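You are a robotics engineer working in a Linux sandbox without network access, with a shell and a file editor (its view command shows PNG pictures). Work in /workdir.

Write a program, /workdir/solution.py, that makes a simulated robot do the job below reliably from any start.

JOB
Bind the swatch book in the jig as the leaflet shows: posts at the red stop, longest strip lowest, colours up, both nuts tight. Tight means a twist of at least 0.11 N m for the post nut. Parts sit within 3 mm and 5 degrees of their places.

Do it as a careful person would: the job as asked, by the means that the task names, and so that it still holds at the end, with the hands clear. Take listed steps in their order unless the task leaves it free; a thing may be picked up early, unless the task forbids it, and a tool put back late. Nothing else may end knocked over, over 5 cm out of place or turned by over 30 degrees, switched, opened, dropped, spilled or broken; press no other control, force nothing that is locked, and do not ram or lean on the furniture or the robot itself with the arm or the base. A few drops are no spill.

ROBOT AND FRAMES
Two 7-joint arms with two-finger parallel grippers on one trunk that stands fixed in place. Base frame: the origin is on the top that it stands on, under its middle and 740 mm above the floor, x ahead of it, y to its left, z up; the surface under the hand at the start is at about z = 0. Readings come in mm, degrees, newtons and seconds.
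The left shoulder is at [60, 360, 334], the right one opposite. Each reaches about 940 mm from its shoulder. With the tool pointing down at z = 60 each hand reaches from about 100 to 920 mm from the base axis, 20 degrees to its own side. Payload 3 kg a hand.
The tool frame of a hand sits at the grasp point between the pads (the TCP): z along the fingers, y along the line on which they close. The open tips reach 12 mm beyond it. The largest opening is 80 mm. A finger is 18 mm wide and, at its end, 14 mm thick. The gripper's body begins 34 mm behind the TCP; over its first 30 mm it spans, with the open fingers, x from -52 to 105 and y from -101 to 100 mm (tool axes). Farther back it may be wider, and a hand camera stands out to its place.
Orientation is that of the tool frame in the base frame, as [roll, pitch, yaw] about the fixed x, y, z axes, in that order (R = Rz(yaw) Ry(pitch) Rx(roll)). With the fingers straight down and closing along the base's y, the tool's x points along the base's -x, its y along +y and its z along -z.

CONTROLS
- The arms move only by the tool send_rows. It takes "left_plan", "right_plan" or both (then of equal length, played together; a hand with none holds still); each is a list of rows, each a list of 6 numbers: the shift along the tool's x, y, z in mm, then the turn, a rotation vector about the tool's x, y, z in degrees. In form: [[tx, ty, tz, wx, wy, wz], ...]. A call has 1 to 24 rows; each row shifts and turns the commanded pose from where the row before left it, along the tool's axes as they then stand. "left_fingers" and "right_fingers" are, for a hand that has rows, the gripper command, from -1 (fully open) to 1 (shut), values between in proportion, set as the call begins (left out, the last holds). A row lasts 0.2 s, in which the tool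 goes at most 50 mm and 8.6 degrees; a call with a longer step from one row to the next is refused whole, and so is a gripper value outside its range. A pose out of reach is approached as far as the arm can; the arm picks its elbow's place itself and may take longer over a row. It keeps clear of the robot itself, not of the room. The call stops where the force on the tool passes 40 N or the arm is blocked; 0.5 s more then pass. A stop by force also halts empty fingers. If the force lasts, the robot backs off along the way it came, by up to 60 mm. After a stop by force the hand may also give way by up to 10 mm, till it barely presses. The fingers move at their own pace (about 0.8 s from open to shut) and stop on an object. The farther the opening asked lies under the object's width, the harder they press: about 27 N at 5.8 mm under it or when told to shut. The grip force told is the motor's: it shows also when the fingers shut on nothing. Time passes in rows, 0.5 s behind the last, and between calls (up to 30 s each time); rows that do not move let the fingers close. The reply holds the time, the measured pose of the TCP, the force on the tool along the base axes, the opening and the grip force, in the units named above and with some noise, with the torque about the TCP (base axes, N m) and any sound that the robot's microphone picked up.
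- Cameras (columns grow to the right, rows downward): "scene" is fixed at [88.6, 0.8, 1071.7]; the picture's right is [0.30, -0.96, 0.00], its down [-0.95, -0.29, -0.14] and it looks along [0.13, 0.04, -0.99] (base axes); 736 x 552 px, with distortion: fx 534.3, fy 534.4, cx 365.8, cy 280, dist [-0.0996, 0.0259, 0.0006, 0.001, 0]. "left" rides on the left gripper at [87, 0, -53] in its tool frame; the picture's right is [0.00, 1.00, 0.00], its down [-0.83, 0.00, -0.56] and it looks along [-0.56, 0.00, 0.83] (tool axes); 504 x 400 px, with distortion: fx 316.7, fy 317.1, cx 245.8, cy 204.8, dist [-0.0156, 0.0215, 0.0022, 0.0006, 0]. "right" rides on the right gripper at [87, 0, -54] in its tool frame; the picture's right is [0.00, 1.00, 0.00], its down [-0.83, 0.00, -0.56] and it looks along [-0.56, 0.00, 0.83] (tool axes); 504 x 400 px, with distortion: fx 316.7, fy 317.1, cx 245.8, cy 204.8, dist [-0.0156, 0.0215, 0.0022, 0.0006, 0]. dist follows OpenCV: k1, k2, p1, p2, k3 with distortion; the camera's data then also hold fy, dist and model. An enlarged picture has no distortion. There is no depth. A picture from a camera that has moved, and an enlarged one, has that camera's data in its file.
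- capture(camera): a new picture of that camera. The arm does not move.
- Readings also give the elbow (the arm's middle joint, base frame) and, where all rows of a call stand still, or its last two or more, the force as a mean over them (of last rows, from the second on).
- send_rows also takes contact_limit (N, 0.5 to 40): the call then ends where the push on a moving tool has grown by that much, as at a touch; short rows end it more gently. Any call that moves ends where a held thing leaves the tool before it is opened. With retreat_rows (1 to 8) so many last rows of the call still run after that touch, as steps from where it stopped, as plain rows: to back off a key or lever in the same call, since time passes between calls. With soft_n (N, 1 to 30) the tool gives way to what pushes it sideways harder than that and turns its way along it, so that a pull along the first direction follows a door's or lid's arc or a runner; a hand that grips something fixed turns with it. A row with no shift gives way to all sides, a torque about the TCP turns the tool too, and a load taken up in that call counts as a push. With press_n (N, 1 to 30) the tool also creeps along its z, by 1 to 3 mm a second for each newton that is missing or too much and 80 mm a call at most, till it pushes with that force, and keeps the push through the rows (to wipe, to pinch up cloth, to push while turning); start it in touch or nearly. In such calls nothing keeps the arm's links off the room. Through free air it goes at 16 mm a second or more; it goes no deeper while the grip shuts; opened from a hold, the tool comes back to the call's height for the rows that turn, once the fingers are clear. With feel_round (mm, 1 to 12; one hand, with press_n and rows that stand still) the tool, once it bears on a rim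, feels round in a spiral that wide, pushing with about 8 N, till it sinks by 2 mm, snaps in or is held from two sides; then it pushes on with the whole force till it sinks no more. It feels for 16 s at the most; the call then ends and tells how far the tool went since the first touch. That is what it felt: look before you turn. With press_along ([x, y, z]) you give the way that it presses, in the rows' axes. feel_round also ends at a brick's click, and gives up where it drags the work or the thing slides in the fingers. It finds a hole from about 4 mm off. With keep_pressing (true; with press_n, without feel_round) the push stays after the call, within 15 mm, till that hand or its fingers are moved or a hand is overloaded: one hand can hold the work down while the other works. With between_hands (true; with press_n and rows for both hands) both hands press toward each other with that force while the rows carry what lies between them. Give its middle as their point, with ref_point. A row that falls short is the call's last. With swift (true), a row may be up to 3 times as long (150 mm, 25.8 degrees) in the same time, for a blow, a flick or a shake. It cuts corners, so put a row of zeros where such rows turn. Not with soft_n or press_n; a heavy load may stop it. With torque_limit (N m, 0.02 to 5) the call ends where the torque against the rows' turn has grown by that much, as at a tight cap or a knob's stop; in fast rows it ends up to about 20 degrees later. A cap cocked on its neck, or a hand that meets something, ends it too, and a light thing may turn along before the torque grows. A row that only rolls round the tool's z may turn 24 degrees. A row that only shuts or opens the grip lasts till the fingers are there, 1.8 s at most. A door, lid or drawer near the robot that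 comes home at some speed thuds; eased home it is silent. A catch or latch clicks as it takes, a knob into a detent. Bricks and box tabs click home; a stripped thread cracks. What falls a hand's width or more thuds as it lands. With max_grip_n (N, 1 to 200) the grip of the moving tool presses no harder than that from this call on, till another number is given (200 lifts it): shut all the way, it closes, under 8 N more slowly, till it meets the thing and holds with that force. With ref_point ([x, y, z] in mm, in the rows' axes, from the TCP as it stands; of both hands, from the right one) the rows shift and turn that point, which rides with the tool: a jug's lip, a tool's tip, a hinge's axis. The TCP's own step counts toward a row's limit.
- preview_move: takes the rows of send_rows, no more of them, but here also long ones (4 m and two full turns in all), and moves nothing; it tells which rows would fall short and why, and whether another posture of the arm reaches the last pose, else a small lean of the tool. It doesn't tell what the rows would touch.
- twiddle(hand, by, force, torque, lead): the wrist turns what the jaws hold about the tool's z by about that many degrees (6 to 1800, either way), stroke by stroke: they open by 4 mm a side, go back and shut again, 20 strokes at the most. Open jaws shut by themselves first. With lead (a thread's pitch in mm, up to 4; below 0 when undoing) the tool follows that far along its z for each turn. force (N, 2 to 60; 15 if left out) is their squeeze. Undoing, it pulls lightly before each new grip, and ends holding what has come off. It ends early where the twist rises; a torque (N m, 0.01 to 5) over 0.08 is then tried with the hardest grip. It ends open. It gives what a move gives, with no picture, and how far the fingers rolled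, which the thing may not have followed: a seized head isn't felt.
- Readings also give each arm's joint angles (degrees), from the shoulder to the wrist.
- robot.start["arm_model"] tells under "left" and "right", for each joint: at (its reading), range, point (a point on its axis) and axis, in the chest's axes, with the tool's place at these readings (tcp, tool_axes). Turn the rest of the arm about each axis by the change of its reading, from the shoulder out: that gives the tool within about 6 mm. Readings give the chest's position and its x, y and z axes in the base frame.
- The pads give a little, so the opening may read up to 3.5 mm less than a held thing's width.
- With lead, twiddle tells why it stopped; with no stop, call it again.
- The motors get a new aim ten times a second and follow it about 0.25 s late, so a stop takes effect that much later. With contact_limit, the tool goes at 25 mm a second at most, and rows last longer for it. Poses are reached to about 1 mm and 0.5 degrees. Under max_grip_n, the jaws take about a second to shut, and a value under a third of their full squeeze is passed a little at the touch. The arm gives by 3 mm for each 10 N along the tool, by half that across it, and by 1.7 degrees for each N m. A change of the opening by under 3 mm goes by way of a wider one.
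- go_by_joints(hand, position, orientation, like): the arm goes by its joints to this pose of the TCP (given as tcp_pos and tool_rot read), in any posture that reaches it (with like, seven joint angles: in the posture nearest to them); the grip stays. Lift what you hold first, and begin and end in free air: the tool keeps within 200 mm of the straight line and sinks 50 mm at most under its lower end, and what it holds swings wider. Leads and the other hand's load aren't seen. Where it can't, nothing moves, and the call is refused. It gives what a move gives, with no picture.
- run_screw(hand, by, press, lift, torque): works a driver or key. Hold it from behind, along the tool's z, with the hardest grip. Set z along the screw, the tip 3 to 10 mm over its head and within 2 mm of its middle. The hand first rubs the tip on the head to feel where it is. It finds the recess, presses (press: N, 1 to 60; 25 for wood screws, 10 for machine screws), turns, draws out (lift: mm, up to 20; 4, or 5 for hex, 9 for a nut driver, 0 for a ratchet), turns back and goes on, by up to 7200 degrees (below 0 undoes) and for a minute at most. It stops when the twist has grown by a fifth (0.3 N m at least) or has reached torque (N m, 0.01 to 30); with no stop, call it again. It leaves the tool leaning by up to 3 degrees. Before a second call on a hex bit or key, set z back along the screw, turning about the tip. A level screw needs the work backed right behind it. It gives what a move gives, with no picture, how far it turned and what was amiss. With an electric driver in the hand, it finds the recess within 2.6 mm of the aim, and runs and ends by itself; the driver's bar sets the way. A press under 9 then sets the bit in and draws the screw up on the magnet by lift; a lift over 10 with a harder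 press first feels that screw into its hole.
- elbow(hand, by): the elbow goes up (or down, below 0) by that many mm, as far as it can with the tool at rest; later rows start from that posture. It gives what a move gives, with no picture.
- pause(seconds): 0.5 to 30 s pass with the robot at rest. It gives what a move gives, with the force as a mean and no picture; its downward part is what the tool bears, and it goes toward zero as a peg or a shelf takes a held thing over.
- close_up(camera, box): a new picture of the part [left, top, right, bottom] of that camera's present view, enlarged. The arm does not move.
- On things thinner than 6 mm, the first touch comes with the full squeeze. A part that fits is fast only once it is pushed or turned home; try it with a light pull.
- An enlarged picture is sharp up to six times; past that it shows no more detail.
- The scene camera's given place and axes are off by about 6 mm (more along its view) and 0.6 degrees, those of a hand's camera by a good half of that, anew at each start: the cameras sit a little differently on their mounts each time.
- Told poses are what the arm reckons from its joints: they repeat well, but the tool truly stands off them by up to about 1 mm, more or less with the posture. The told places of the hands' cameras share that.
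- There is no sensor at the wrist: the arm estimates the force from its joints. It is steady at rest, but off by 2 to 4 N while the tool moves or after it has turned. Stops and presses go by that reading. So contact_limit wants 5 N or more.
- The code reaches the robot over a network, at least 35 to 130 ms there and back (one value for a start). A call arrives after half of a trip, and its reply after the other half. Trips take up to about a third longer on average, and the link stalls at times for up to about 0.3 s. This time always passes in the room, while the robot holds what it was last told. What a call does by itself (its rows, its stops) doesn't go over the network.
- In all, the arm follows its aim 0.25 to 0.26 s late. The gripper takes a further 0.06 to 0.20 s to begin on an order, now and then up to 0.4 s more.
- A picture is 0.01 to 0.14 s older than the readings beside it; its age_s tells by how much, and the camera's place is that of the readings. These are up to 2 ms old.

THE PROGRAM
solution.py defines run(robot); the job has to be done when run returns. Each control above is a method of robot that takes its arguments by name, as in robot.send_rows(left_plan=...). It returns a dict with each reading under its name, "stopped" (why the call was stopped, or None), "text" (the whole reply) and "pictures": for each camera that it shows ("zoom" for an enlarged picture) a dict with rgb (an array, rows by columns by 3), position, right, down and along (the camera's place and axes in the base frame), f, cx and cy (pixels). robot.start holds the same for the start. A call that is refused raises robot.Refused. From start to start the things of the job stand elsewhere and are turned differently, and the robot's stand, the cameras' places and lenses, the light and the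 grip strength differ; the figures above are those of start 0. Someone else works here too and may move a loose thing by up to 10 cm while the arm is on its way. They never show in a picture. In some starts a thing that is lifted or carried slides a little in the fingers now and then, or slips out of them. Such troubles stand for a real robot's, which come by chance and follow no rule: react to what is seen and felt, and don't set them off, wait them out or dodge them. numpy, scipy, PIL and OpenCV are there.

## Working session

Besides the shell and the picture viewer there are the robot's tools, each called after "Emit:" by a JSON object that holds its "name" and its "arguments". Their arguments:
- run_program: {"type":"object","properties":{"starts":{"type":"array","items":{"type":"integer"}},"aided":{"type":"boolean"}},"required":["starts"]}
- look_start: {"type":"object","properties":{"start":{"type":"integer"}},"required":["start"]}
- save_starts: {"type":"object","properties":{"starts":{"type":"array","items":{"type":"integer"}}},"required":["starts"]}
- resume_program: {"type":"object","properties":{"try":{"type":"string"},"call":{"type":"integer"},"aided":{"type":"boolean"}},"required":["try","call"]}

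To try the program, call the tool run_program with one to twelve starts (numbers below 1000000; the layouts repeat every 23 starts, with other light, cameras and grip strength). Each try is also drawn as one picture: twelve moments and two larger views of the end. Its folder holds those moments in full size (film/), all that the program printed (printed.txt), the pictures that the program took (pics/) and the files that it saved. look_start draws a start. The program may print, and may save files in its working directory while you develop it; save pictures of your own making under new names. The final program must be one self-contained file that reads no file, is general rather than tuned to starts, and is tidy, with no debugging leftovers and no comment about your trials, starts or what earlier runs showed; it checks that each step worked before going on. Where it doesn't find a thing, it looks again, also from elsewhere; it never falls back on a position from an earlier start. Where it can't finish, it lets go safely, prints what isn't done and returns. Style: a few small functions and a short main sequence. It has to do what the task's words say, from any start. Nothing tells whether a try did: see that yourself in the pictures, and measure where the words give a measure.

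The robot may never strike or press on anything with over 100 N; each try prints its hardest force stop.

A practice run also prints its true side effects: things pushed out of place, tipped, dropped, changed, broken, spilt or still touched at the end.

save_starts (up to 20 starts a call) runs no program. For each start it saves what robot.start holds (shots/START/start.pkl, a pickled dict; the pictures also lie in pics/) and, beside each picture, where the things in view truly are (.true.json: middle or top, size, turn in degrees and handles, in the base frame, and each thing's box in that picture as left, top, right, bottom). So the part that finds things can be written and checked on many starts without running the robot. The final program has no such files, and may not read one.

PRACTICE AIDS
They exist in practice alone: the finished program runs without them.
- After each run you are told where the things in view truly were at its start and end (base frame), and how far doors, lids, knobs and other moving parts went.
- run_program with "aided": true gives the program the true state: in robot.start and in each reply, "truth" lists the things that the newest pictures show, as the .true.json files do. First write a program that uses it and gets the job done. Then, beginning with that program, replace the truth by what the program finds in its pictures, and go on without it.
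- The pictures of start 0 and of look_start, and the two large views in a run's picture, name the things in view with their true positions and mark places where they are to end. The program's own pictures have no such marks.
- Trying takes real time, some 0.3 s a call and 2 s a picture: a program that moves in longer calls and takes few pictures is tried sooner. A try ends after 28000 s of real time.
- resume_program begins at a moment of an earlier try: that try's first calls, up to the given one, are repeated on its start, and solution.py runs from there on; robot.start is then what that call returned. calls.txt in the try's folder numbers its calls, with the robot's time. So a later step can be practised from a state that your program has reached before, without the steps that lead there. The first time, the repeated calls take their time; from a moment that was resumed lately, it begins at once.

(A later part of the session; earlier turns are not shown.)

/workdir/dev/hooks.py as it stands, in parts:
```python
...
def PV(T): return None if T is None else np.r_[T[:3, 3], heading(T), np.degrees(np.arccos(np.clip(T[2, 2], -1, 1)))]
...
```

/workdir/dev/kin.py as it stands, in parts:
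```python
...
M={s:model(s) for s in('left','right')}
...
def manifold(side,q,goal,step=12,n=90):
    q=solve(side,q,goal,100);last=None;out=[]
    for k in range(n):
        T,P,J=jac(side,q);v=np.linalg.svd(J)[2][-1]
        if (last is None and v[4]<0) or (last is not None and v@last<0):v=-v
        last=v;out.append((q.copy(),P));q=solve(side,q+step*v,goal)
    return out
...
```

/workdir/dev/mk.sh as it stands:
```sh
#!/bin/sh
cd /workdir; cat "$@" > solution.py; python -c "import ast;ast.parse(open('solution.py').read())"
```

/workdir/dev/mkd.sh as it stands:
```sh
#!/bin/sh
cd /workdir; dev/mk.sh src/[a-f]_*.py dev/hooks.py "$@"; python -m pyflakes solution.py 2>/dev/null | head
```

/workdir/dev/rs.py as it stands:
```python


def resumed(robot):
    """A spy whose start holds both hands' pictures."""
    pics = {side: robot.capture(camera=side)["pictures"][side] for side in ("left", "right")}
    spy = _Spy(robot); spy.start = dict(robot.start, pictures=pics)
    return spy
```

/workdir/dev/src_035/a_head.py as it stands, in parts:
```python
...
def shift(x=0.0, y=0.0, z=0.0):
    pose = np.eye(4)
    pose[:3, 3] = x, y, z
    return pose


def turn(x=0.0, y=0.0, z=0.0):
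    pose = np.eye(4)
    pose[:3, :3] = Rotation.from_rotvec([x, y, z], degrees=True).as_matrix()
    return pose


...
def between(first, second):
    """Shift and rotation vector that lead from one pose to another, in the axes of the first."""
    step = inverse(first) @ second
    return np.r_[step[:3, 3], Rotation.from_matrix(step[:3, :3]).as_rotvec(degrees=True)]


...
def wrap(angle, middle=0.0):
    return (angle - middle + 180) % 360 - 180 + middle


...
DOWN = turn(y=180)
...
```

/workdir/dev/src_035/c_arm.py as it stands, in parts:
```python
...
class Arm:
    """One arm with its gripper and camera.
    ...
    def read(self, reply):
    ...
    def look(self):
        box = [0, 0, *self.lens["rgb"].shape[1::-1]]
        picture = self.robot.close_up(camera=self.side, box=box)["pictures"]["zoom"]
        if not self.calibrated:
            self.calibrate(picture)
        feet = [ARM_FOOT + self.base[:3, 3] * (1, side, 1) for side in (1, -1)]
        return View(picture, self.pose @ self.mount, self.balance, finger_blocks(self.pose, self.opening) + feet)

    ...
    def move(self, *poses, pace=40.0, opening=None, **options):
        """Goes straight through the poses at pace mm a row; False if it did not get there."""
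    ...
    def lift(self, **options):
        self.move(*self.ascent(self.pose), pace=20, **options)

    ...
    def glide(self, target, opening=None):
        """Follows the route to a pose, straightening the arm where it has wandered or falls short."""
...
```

```bash
cd /workdir; cat > dev/t22.py <<'E'
exec(open('/workdir/dev/kin.py').read().split("if __name__")[0])
def T(x,y,z,lean): return shift(x,y,z)@turn(x=-lean)@turn(z=90)@DOWN
for g in [(220,430,30,32),(220,430,72,32),(220,430,30,38),(220,430,72,38),(250,445,88,38),(275,440,85,38),(220,480,88,38)]:
    print(g)
    for q,P in manifold('left',[-40,0,0,170,0,20,60],T(*g),14,70):
        q=wrap(q);q[3]%=360;q[6]=wrap(q[6],-45);r=M['left']['rng']
        if ((q>r[:,0])&(q<r[:,1]))[:6].all() and abs(q[2])<100:print('   ',q.round(),'elbow',P[3].round(),'wrist',P[5].round())
E
python dev/t22.py
```

```text
(220, 430, 30, 32)
    [ -7.   8. -24. 174.  63.  34.  -4.] elbow [173. 408. 637.] wrist [227. 465. 252.]
    [  3.   9. -33. 174.  64.  36.  -6.] elbow [179. 399. 636.] wrist [228. 465. 252.]
    [ 13.  10. -42. 173.  66.  38.  -7.] elbow [186. 388. 634.] wrist [230. 466. 252.]
    [ 23.  13. -51. 173.  69.  41.  -8.] elbow [195. 373. 631.] wrist [232. 466. 252.]
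    [ 32.  16. -59. 173.  72.  44. -10.] elbow [207. 351. 626.] wrist [235. 466. 251.]
    [ 41.  22. -65. 172.  76.  50. -12.] elbow [222. 320. 615.] wrist [238. 467. 251.]
    [ 47.  29. -69. 172.  80.  57. -13.] elbow [237. 281. 597.] wrist [240. 467. 251.]
    [ 53.  37. -71. 171.  84.  66. -14.] elbow [251. 239. 570.] wrist [242. 467. 251.]
    [ 57.  46. -72. 171.  88.  75. -15.] elbow [260. 197. 535.] wrist [243. 468. 251.]
    [ 61.  55. -73. 171.  91.  84. -15.] elbow [263. 160. 494.] wrist [243. 468. 251.]
    [ 64.  65. -72. 171.  95.  93. -15.] elbow [260. 128. 447.] wrist [242. 468. 251.]
    [ 67.  74. -71. 172.  99. 102. -14.] elbow [252. 103. 397.] wrist [241. 467. 251.]
    [ 71.  83. -69. 172. 103. 111. -12.] elbow [237.  86. 346.] wrist [239. 467. 251.]
    [ 74.  91. -67. 173. 108. 120. -10.] elbow [218.  76. 295.] wrist [235. 466. 251.]
    [-162.   72.   59.  171.  -84.   66.   86.] elbow [-215.  526.  391.] wrist [132. 535. 209.]
    [-156.   64.   59.  172.  -80.   57.   85.] elbow [-189.  546.  436.] wrist [132. 533. 210.]
    [-151.   56.   59.  172.  -75.   48.   83.] elbow [-156.  560.  476.] wrist [133. 531. 211.]
    [-146.   48.   58.  173.  -69.   40.   80.] elbow [-120.  567.  511.] wrist [133. 527. 214.]
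    [-140.   42.   57.  174.  -62.   33.   76.] elbow [-83. 569. 540.] wrist [135. 521. 217.]
    [-17.   7. -15. 174.  61.  33.  -4.] elbow [168. 415. 637.] wrist [225. 465. 252.]
    [ -7.   8. -25. 174.  63.  34.  -5.] elbow [173. 407. 637.] wrist [227. 465. 252.]
    [  4.   9. -34. 174.  65.  36.  -6.] elbow [179. 399. 636.] wrist [229. 465. 252.]
    [ 14.  10. -43. 173.  67.  38.  -7.] elbow [186. 387. 634.] wrist [230. 466. 252.]
    [ 23.  13. -52. 173.  69.  41.  -8.] elbow [195. 372. 631.] wrist [233. 466. 252.]
    [ 33.  16. -59. 173.  72.  45. -10.] elbow [208. 349. 625.] wrist [235. 466. 251.]
    [ 41.  22. -65. 172.  76.  50. -12.] elbow [223. 318. 614.] wrist [238. 467. 251.]
    [ 48.  29. -69. 172.  80.  58. -13.] elbow [238. 279. 596.] wrist [240. 467. 251.]
(220, 430, 72, 32)
(220, 430, 30, 38)
    [-40.   9.   2. 172.  52.  37.  -1.] elbow [162. 443. 633.] wrist [222. 488. 247.]
    [-30.   9.  -8. 172.  54.  38.  -3.] elbow [169. 436. 633.] wrist [224. 488. 247.]
    [-20.  10. -17. 171.  56.  40.  -4.] elbow [176. 427. 632.] wrist [226. 488. 247.]
    [-10.  11. -26. 171.  58.  41.  -5.] elbow [183. 418. 631.] wrist [228. 488. 247.]
    [  0.  12. -35. 171.  61.  43.  -7.] elbow [192. 407. 629.] wrist [230. 489. 247.]
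    [ 10.  14. -44. 171.  63.  46.  -8.] elbow [202. 393. 626.] wrist [232. 489. 247.]
    [ 20.  17. -52. 170.  66.  50. -10.] elbow [215. 373. 621.] wrist [235. 489. 246.]
    [ 29.  22. -59. 170.  70.  54. -12.] elbow [231. 347. 612.] wrist [238. 490. 246.]
    [ 36.  28. -64. 169.  74.  61. -14.] elbow [249. 313. 596.] wrist [242. 490. 246.]
    [ 42.  36. -68. 169.  78.  68. -16.] elbow [267. 275. 572.] wrist [244. 491. 245.]
    [ 47.  44. -70. 168.  82.  77. -17.] elbow [280. 235. 540.] wrist [246. 491. 245.]
    [ 52.  53. -71. 168.  86.  86. -18.] elbow [289. 197. 501.] wrist [247. 492. 245.]
    [ 55.  62. -71. 168.  89.  95. -18.] elbow [291. 164. 456.] wrist [248. 492. 244.]
    [ 59.  72. -71. 168.  93. 104. -18.] elbow [287. 136. 408.] wrist [248. 492. 245.]
    [ 62.  81. -70. 168.  97. 113. -18.] elbow [276. 116. 356.] wrist [247. 491. 245.]
    [ 66.  90. -68. 169. 101. 122. -16.] elbow [260. 103. 305.] wrist [245. 491. 245.]
    [ 70.  98. -66. 169. 106. 131. -14.] elbow [238.  98. 256.] wrist [241. 490. 246.]
    [-160.   73.   58.  169.  -77.   67.   82.] elbow [-213.  532.  386.] wrist [133. 548. 200.]
    [-155.   65.   58.  169.  -72.   58.   80.] elbow [-187.  551.  430.] wrist [133. 546. 202.]
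    [-150.   57.   58.  170.  -66.   50.   77.] elbow [-155.  565.  470.] wrist [134. 542. 205.]
    [-145.   50.   57.  171.  -60.   43.   73.] elbow [-121.  572.  504.] wrist [136. 537. 209.]
    [-140.   43.   57.  172.  -52.   37.   68.] elbow [-87. 574. 533.] wrist [139. 531. 214.]
    [-135.   38.   56.  173.  -43.   32.   62.] elbow [-55. 571. 555.] wrist [143. 525. 219.]
    [-93.  13.  47. 174.  36.  29.  10.] elbow [115. 490. 629.] wrist [205. 489. 246.]
    [-83.  12.  40. 173.  41.  31.   7.] elbow [128. 478. 631.] wrist [210. 489. 247.]
    [-73.  10.  31. 173.  45.  33.   4.] elbow [138. 469. 632.] wrist [214. 488. 247.]
    [-63.  10.  22. 173.  47.  34.   2.] elbow [147. 460. 633.] wrist [217. 488. 247.]
    [-53.   9.  13. 172.  50.  35.   0.] elbow [154. 452. 633.] wrist [219. 488. 247.]
    [-43.   9.   4. 172.  52.  37.  -1.] elbow [161. 445. 633.] wrist [221. 488. 247.]
    [-33.   9.  -5. 172.  54.  38.  -2.] elbow [167. 437. 633.] wrist [223. 488. 247.]
    [-22.  10. -15. 172.  56.  39.  -3.] elbow [174. 430. 632.] wrist [225. 488. 247.]
    [-12.  10. -24. 171.  58.  41.  -5.] elbow [181. 421. 631.] wrist [227. 488. 247.]
    [ -2.  12. -33. 171.  60.  43.  -6.] elbow [190. 410. 630.] wrist [229. 489. 247.]
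    [  8.  13. -42. 171.  62.  45.  -8.] elbow [200. 396. 627.] wrist [232. 489. 247.]
    [ 17.  16. -50. 170.  65.  49.  -9.] elbow [212. 379. 623.] wrist [235. 489. 247.]
    [ 26.  20. -57. 170.  69.  53. -12.] elbow [227. 354. 615.] wrist [238. 490. 246.]
    [ 34.  26. -63. 169.  73.  59. -14.] elbow [245. 322. 601.] wrist [241. 490. 246.]
    [ 41.  34. -67. 169.  77.  67. -16.] elbow [263. 284. 579.] wrist [244. 491. 245.]
    [ 46.  42. -69. 168.  81.  75. -17.] elbow [277. 245. 549.] wrist [246. 491. 245.]
(220, 430, 72, 38)
    [-116.  -19.   83.  174.   60.   59.   -3.] elbow [174. 312. 637.] wrist [225. 488. 289.]
    [-118.  -27.   88.  173.   65.   65.   -7.] elbow [199. 276. 618.] wrist [230. 489. 289.]
    [-119.  -36.   91.  172.   70.   73.  -10.] elbow [222. 238. 590.] wrist [235. 489. 288.]
    [-119.  -45.   93.  172.   75.   82.  -12.] elbow [242. 200. 554.] wrist [239. 490. 288.]
    [-118.  -55.   95.  171.   79.   91.  -14.] elbow [256. 167. 510.] wrist [241. 490. 288.]
    [-117.  -64.   97.  171.   82.  100.  -15.] elbow [265. 139. 462.] wrist [243. 491. 287.]
    [-116.  -74.   99.  171.   86.  109.  -16.] elbow [267. 118. 409.] wrist [245. 491. 287.]
(250, 445, 88, 38)
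    [-37.  -6.  -4. 172.  38.  48.  14.] elbow [ 97. 395. 657.] wrist [228. 505. 304.]
    [-47.  -6.   6. 172.  40.  48.  14.] elbow [101. 390. 657.] wrist [229. 505. 304.]
    [-56.  -6.  16. 172.  41.  49.  13.] elbow [105. 386. 657.] wrist [231. 505. 304.]
    [-66.  -6.  26. 172.  42.  50.  12.] elbow [110. 381. 656.] wrist [232. 505. 304.]
    [-76.  -7.  36. 171.  43.  51.  11.] elbow [115. 375. 656.] wrist [233. 504. 304.]
    [-85.  -8.  46. 171.  45.  52.  10.] elbow [121. 369. 655.] wrist [235. 504. 305.]
    [-94.  -9.  56. 171.  47.  53.   8.] elbow [129. 359. 653.] wrist [237. 504. 305.]
    [-103.  -12.   66.  170.   50.   55.    6.] elbow [141. 345. 650.] wrist [241. 504. 305.]
    [-110.  -16.   75.  170.   54.   59.    3.] elbow [158. 324. 644.] wrist [245. 503. 305.]
    [-115.  -23.   82.  169.   59.   64.   -0.] elbow [181. 294. 630.] wrist [250. 503. 305.]
    [-118.  -31.   86.  168.   64.   71.   -4.] elbow [206. 258. 608.] wrist [256. 503. 305.]
    [-119.  -40.   89.  168.   69.   79.   -7.] elbow [230. 222. 577.] wrist [260. 504. 305.]
    [-119.  -50.   91.  167.   73.   88.   -9.] elbow [250. 188. 537.] wrist [264. 504. 305.]
    [-119.  -59.   93.  167.   77.   97.  -11.] elbow [264. 159. 491.] wrist [268. 505. 304.]
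    [-118.  -69.   94.  166.   80.  106.  -13.] elbow [274. 137. 440.] wrist [270. 505. 304.]
    [-118.  -79.   95.  166.   84.  115.  -14.] elbow [277. 121. 386.] wrist [272. 505. 304.]
    [-117.  -89.   97.  166.   87.  124.  -15.] elbow [275. 114. 330.] wrist [273. 505. 303.]
    [-115.  -99.   98.  166.   91.  133.  -15.] elbow [267. 114. 275.] wrist [273. 506. 303.]
    [ 27. -45. -99. 172. -37.  47.  67.] elbow [-112.  539.  547.] wrist [169. 545. 272.]
    [ 28. -39. -96. 173. -28.  44.  60.] elbow [-84. 528. 575.] wrist [174. 538. 278.]
    [ 28. -33. -92. 174. -19.  41.  54.] elbow [-57. 515. 597.] wrist [179. 531. 283.]
    [ 28. -28. -87. 174.  -9.  40.  47.] elbow [-31. 500. 615.] wrist [186. 525. 288.]
    [ 24. -19. -76. 174.  11.  40.  34.] elbow [ 17. 467. 640.] wrist [201. 515. 296.]
    [ 20. -15. -69. 174.  19.  41.  28.] elbow [ 38. 450. 647.] wrist [209. 511. 299.]
    [ 14. -11. -60. 173.  25.  43.  24.] elbow [ 56. 435. 652.] wrist [215. 509. 301.]
    [  6.  -9. -50. 173.  30.  44.  21.] elbow [ 68. 423. 655.] wrist [219. 508. 302.]
    [ -3.  -8. -40. 173.  32.  45.  19.] elbow [ 77. 414. 656.] wrist [222. 507. 302.]
    [-12.  -7. -30. 172.  35.  46.  17.] elbow [ 84. 408. 656.] wrist [224. 506. 303.]
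    [-21.  -6. -20. 172.  36.  47.  16.] elbow [ 89. 402. 657.] wrist [226. 506. 303.]
    [-31.  -6. -10. 172.  38.  47.  15.] elbow [ 94. 397. 657.] wrist [227. 505. 303.]
    [-41.  -6.  -0. 172.  39.  48.  14.] elbow [ 98. 393. 657.] wrist [229. 505. 304.]
    [-50.  -6.  10. 172.  40.  49.  13.] elbow [102. 389. 657.] wrist [230. 505. 304.]
    [-60.  -6.  20. 172.  41.  49.  12.] elbow [107. 384. 656.] wrist [231. 505. 304.]
    [-69.  -6.  30. 171.  42.  50.  12.] elbow [111. 379. 656.] wrist [232. 505. 304.]
    [-79.  -7.  40. 171.  44.  51.  10.] elbow [117. 373. 656.] wrist [234. 504. 304.]
(275, 440, 85, 38)
    [-35.  -3.  -1. 169.  43.  47.  15.] elbow [114. 400. 654.] wrist [252. 501. 300.]
    [-45.  -3.   9. 169.  43.  48.  15.] elbow [116. 397. 654.] wrist [253. 500. 301.]
    [-55.  -3.  19. 169.  44.  48.  14.] elbow [118. 395. 654.] wrist [253. 500. 301.]
    [-65.  -3.  29. 169.  44.  48.  14.] elbow [120. 392. 654.] wrist [254. 500. 301.]
    [-74.  -3.  39. 169.  45.  49.  13.] elbow [122. 389. 653.] wrist [255. 500. 301.]
    [-84.  -4.  49. 169.  46.  49.  13.] elbow [125. 385. 653.] wrist [256. 500. 301.]
    [-94.  -5.  59. 169.  47.  50.  12.] elbow [130. 379. 653.] wrist [257. 500. 301.]
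    [-103.   -7.   69.  168.   49.   52.   11.] elbow [137. 370. 651.] wrist [259. 499. 301.]
    [-111.  -10.   78.  168.   52.   54.    8.] elbow [149. 353. 648.] wrist [263. 499. 302.]
    [-116.  -16.   85.  167.   57.   59.    5.] elbow [169. 324. 640.] wrist [268. 498. 302.]
    [-118.  -24.   89.  166.   63.   66.    1.] elbow [193. 286. 623.] wrist [273. 498. 302.]
    [-119.  -33.   91.  166.   68.   74.   -2.] elbow [217. 246. 597.] wrist [278. 498. 302.]
    [-119.  -43.   92.  165.   72.   82.   -5.] elbow [237. 208. 563.] wrist [283. 498. 302.]
    [-118.  -53.   94.  164.   76.   91.   -7.] elbow [253. 174. 521.] wrist [286. 499. 302.]
    [-118.  -63.   94.  164.   80.  100.   -9.] elbow [264. 147. 474.] wrist [288. 499. 302.]
    [-117.  -72.   95.  164.   84.  109.  -10.] elbow [270. 126. 422.] wrist [290. 499. 301.]
    [-116.  -82.   96.  164.   87.  118.  -10.] elbow [271. 113. 368.] wrist [291. 499. 301.]
    [-115.  -92.   97.  164.   91.  128.  -11.] elbow [266. 107. 312.] wrist [291. 499. 301.]
    [ 37. -37. -98. 171. -22.  39.  60.] elbow [-47. 544. 581.] wrist [199. 532. 275.]
    [ 38. -31. -94. 172. -11.  38.  53.] elbow [-23. 529. 601.] wrist [205. 525. 281.]
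    [ 38. -26. -91. 172.  -1.  37.  46.] elbow [  1. 512. 617.] wrist [212. 519. 286.]
    [ 38. -21. -87. 172.   9.  37.  39.] elbow [ 24. 493. 630.] wrist [220. 513. 290.]
    [ 37. -16. -82. 171.  19.  39.  32.] elbow [ 47. 472. 641.] wrist [229. 508. 294.]
    [ 34. -12. -76. 171.  27.  41.  26.] elbow [ 69. 450. 648.] wrist [237. 505. 297.]
    [ 28.  -8. -68. 170.  33.  43.  22.] elbow [ 85. 433. 651.] wrist [243. 503. 298.]
    [ 20.  -6. -58. 170.  37.  44.  19.] elbow [ 95. 422. 653.] wrist [246. 502. 299.]
    [ 11.  -4. -48. 170.  39.  45.  18.] elbow [101. 415. 653.] wrist [248. 501. 300.]
    [  1.  -4. -38. 169.  40.  46.  17.] elbow [105. 410. 654.] wrist [249. 501. 300.]
    [ -9.  -3. -28. 169.  41.  46.  16.] elbow [108. 407. 654.] wrist [250. 501. 300.]
    [-18.  -3. -18. 169.  41.  47.  16.] elbow [110. 404. 654.] wrist [251. 501. 300.]
    [-28.  -3.  -8. 169.  42.  47.  15.] elbow [112. 401. 654.] wrist [252. 501. 300.]
    [-38.  -3.   2. 169.  43.  47.  15.] elbow [114. 399. 654.] wrist [252. 500. 300.]
    [-48.  -3.  12. 169.  43.  48.  15.] elbow [116. 397. 654.] wrist [253. 500. 301.]
    [-58.  -3.  22. 169.  44.  48.  14.] elbow [118. 394. 654.] wrist [253. 500. 301.]
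(220, 480, 88, 38)
    [-43.  -5.  -9. 171.  29.  49.  12.] elbow [ 90. 406. 656.] wrist [201. 540. 304.]
    [-53.  -5.   1. 171.  30.  50.  11.] elbow [ 95. 402. 656.] wrist [203. 539. 304.]
    [-63.  -5.  11. 171.  31.  50.  11.] elbow [ 99. 399. 656.] wrist [204. 539. 304.]
    [-72.  -5.  22. 171.  32.  51.  10.] elbow [103. 396. 656.] wrist [205. 539. 305.]
    [-82.  -6.  32. 170.  34.  51.   9.] elbow [108. 392. 656.] wrist [206. 539. 305.]
    [-91.  -6.  42. 170.  35.  52.   8.] elbow [114. 388. 655.] wrist [208. 539. 305.]
    [-101.   -7.   52.  170.   37.   53.    6.] elbow [122. 382. 654.] wrist [210. 539. 305.]
    [-110.   -9.   62.  170.   39.   54.    5.] elbow [132. 374. 652.] wrist [213. 538. 305.]
    [-118.  -12.   71.  169.   43.   57.    2.] elbow [148. 360. 649.] wrist [217. 538. 305.]
    [-124.  -17.   79.  169.   48.   60.   -2.] elbow [171. 340. 641.] wrist [222. 538. 305.]
    [-128.  -24.   85.  168.   53.   66.   -6.] elbow [201. 313. 625.] wrist [229. 538. 305.]
    [-130.  -33.   89.  167.   59.   73.  -10.] elbow [232. 281. 600.] wrist [235. 539. 304.]
    [-130.  -42.   91.  166.   64.   80.  -14.] elbow [261. 249. 567.] wrist [241. 540. 304.]
    [-130.  -52.   93.  165.   68.   89.  -17.] elbow [285. 220. 526.] wrist [246. 541. 303.]
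    [-130.  -62.   94.  165.   72.   97.  -20.] elbow [302. 195. 479.] wrist [250. 542. 302.]
    [-129.  -72.   95.  164.   76.  106.  -22.] elbow [314. 176. 427.] wrist [253. 543. 301.]
    [-128.  -81.   96.  164.   79.  115.  -24.] elbow [318. 163. 372.] wrist [255. 544. 301.]
    [-127.  -91.   97.  163.   82.  124.  -25.] elbow [315. 157. 316.] wrist [257. 545. 300.]
    [ 19. -44. -98. 170. -37.  53.  60.] elbow [-129.  510.  554.] wrist [144. 572. 279.]
    [ 19. -37. -94. 171. -28.  49.  53.] elbow [-97. 502. 583.] wrist [150. 566. 284.]
    [ 19. -31. -91. 172. -19.  46.  46.] elbow [-66. 492. 605.] wrist [156. 560. 289.]
    [ 19. -25. -86. 172.  -9.  45.  40.] elbow [-35. 479. 623.] wrist [164. 554. 293.]
    [ 17. -20. -80. 172.   0.  45.  33.] elbow [ -6. 465. 636.] wrist [172. 549. 297.]
    [ 13. -15. -73. 172.   9.  45.  27.] elbow [ 20. 451. 645.] wrist [180. 546. 299.]
    [  8. -11. -65. 172.  15.  46.  22.] elbow [ 42. 438. 651.] wrist [187. 543. 301.]
    [  0.  -9. -56. 171.  20.  47.  19.] elbow [ 58. 428. 654.] wrist [192. 542. 302.]
    [ -9.  -7. -46. 171.  23.  48.  17.] elbow [ 68. 421. 655.] wrist [195. 541. 303.]
    [-18.  -6. -36. 171.  25.  48.  15.] elbow [ 76. 416. 656.] wrist [197. 540. 303.]
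    [-27.  -6. -26. 171.  27.  49.  14.] elbow [ 82. 411. 656.] wrist [199. 540. 304.]
    [-37.  -5. -16. 171.  28.  49.  13.] elbow [ 87. 408. 656.] wrist [200. 540. 304.]
    [-46.  -5.  -5. 171.  29.  50.  12.] elbow [ 92. 405. 656.] wrist [202. 540. 304.]
    [-56.  -5.   5. 171.  31.  50.  11.] elbow [ 96. 401. 656.] wrist [203. 539. 304.]
    [-66.  -5.  15. 171.  32.  50.  10.] elbow [100. 398. 656.] wrist [204. 539. 304.]
```

```bash
cd /workdir; cat > dev/x8.py <<'E'

def run(robot):
    robot=resumed(robot)
    L,R=Arm(robot,'left'),Arm(robot,'right')
    def T(x,y,z,lean): return shift(x,y,z)@turn(x=-lean)@turn(z=90)@DOWN
    for lean,y in ((40,430),(38,424)):
        print(L.glide(T(275,440,88,lean),opening=58),L.joints)
        L.look()
        for z in (76,72,70,68,60,45,34,58):
            ok=L.move(T(219,y,z,lean),pace=15 if z>65 else 4,**({} if z>65 else dict(contact_limit=8)))
            print(z,ok,(L.pose-T(219,y,z,lean))[:3,3],between(L.pose,T(219,y,z,lean))[3:],L.joints.round(),L.stopped)
        L.lift();print(PV(L.pose),L.joints.round())
        L.glide(T(330,600,100,lean))
E
dev/mkd.sh dev/rs.py dev/x8.py
```

```text
(no output)
```

Emit:
{"name": "resume_program", "arguments": {"try": "035_start32", "call": 57}}

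```text
start 32: the program ran to its end; ended at 192 s after 37 calls; force stops 1, the hardest at 40 N; side effects: none; picture: runs/038_start32/film.png
truly, at the start (base frame, mm): back cover middle [353.0, 261.0, 28.0], turned -60.0 degrees; colour strip middle [182.0, -58.0, 12.0], turned 11.0 degrees; colour strip middle [181.0, 735.0, 12.0], turned 3.0 degrees; colour strip middle [220.0, 575.0, 14.0], turned 0.0 degrees; colour strip middle [216.0, 644.0, 14.0], turned -2.0 degrees; colour strip middle [216.0, 131.0, 14.0], turned -2.0 degrees; colour strip middle [220.0, 50.0, 14.0], turned 0.0 degrees; colour strip middle [220.0, 500.0, 14.0], turned 0.0 degrees; post nut middle [330.0, 130.0, 12.0], turned 137.0 degrees; post nut middle [444.0, 116.0, 12.0], turned 131.0 degrees; green ink can middle [585.0, 20.0, 46.0], turned -87.0 degrees; orange ink can middle [595.0, -115.0, 46.0], turned -80.0 degrees; leaflet middle [562.0, 361.0, 133.0], turned -90.0 degrees; keeper bar middle [285.0, -160.0, 15.0], turned 0.0 degrees; thumb nut middle [350.0, -240.0, 13.0], turned 180.0 degrees
truly, at the end (base frame, mm): back cover middle [220.0, 351.0, 35.0], turned -90.0 degrees; colour strip middle [182.0, -58.0, 12.0], turned 11.0 degrees; colour strip middle [181.0, 735.0, 12.0], turned 3.0 degrees; colour strip middle [220.0, 575.0, 14.0], turned 0.0 degrees; colour strip middle [216.0, 644.0, 14.0], turned -2.0 degrees; colour strip middle [216.0, 131.0, 14.0], turned -2.0 degrees; colour strip middle [220.0, 50.0, 14.0], turned 0.0 degrees; colour strip middle [220.0, 500.0, 14.0], turned 0.0 degrees; post nut middle [330.0, 130.0, 12.0], turned 137.0 degrees; rubber wheel middle [353.0, -641.0, 22.0], turned -90.0 degrees; brush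 wheel middle [353.0, -561.0, 22.0], turned -90.0 degrees; leaflet middle [562.0, 361.0, 133.0], turned -90.0 degrees; leaflet middle [554.0, -440.0, 133.0], turned -90.0 degrees
True [-53.7  -3.   16.5 168.3  42.5  50.5  14.3]
76 True [ 0.6 -0.2 -0.4] [-0.26 -0.2   0.08] [-121.  -42.   93.  171.   71.   81.  -12.] None
72 True [-0.1  0.4  0.4] [-0.   0.2  0. ] [-122.  -42.   94.  171.   72.   80.  -12.] None
70 True [-0.1  0.   0.1] [-0.   0.2  0. ] [-122.  -42.   95.  171.   72.   80.  -13.] None
68 True [-0.1  0.  -0.1] [ 0.34 -0.4   0.3 ] [-124.  -41.   96.  170.   72.   80.  -13.] None
60 True [ 0.6 -0.2 -0.5] [-0.06  0.1   0.08] [-126.  -41.   99.  170.   74.   79.  -14.] None
45 True [0.2 0.2 0.5] [-0.06  0.1   0.08] [-131.  -42.  105.  169.   77.   78.  -16.] None
34 False [ 0.1 -0.3  0.8] [-0.   0.1  0. ] [-134.  -42.  110.  168.   79.   77.  -17.] stopped in row 3 (left hand): the force on the tool passed its limit at 40 N (the readings are from after the stop); the commanded pose is now the measured one
58 True [-0.4  0.3  0.1] [-0.06  0.2   0.08] [-127.  -41.  100.  170.   74.   78.  -14.] None
[248.   443.4   89.7   90.04 140.2 ] [-120.  -41.   90.  167.   68.   82.   -8.]
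True [-10.6  -4.2 -26.3 169.6  39.9  46.4  17.6]
76 True [ 0.8  0.  -0.5] [ 0.08  0.2  -0.24] [-114.  -32.   86.  174.   68.   70.   -8.] None
72 True [-0.3  0.   0.2] [-0.18  0.1   0.24] [-116.  -31.   88.  174.   69.   69.   -8.] None
70 True [-0.4  0.1 -0.1] [ 0.09 -0.4  -0.24] [-118.  -30.   90.  173.   68.   69.   -8.] None
68 True [0.3 0.2 0.3] [-0.18  0.1   0.24] [-118.  -30.   90.  173.   69.   68.   -8.] None
60 True [0.1 0.1 0.1] [ 0.22  0.1  -0.16] [-123.  -29.   95.  173.   70.   66.  -10.] None
45 True [ 0.2 -0.6 -0.7] [ 0.16  0.1  -0.08] [-131.  -30.  105.  171.   74.   65.  -12.] None
34 True [-0.1  0.2  0.7] [-0.28  0.    0.24] [-136.  -32.  111.  170.   76.   65.  -14.] None
58 True [-0.7 -0.3 -0.7] [ 0.12 -0.   -0.16] [-124.  -29.   97.  173.   71.   66.  -10.] None
[250.7 437.5  90.   89.9 142.1] [-114.  -31.   84.  169.   65.   72.   -3.]
```

```bash
cd /workdir; cat runs/038_start32/printed.txt | tr -s ' ' | cut -c1-160 | head -12
```

```text
True [-53.7 -3. 16.5 168.3 42.5 50.5 14.3]
76 True [ 0.6 -0.2 -0.4] [-0.26 -0.2 0.08] [-121. -42. 93. 171. 71. 81. -12.] None
72 True [-0.1 0.4 0.4] [-0. 0.2 0. ] [-122. -42. 94. 171. 72. 80. -12.] None
70 True [-0.1 0. 0.1] [-0. 0.2 0. ] [-122. -42. 95. 171. 72. 80. -13.] None
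68 True [-0.1 0. -0.1] [ 0.34 -0.4 0.3 ] [-124. -41. 96. 170. 72. 80. -13.] None
60 True [ 0.6 -0.2 -0.5] [-0.06 0.1 0.08] [-126. -41. 99. 170. 74. 79. -14.] None
45 True [0.2 0.2 0.5] [-0.06 0.1 0.08] [-131. -42. 105. 169. 77. 78. -16.] None
34 False [ 0.1 -0.3 0.8] [-0. 0.1 0. ] [-134. -42. 110. 168. 79. 77. -17.] stopped in row 3 (left hand): the force on the tool passed its limit at 40 N (the rea
58 True [-0.4 0.3 0.1] [-0.06 0.2 0.08] [-127. -41. 100. 170. 74. 78. -14.] None
[248. 443.4 89.7 90.04 140.2 ] [-120. -41. 90. 167. 68. 82. -8.]
True [-10.6 -4.2 -26.3 169.6 39.9 46.4 17.6]
76 True [ 0.8 0. -0.5] [ 0.08 0.2 -0.24] [-114. -32. 86. 174. 68. 70. -8.] None
```

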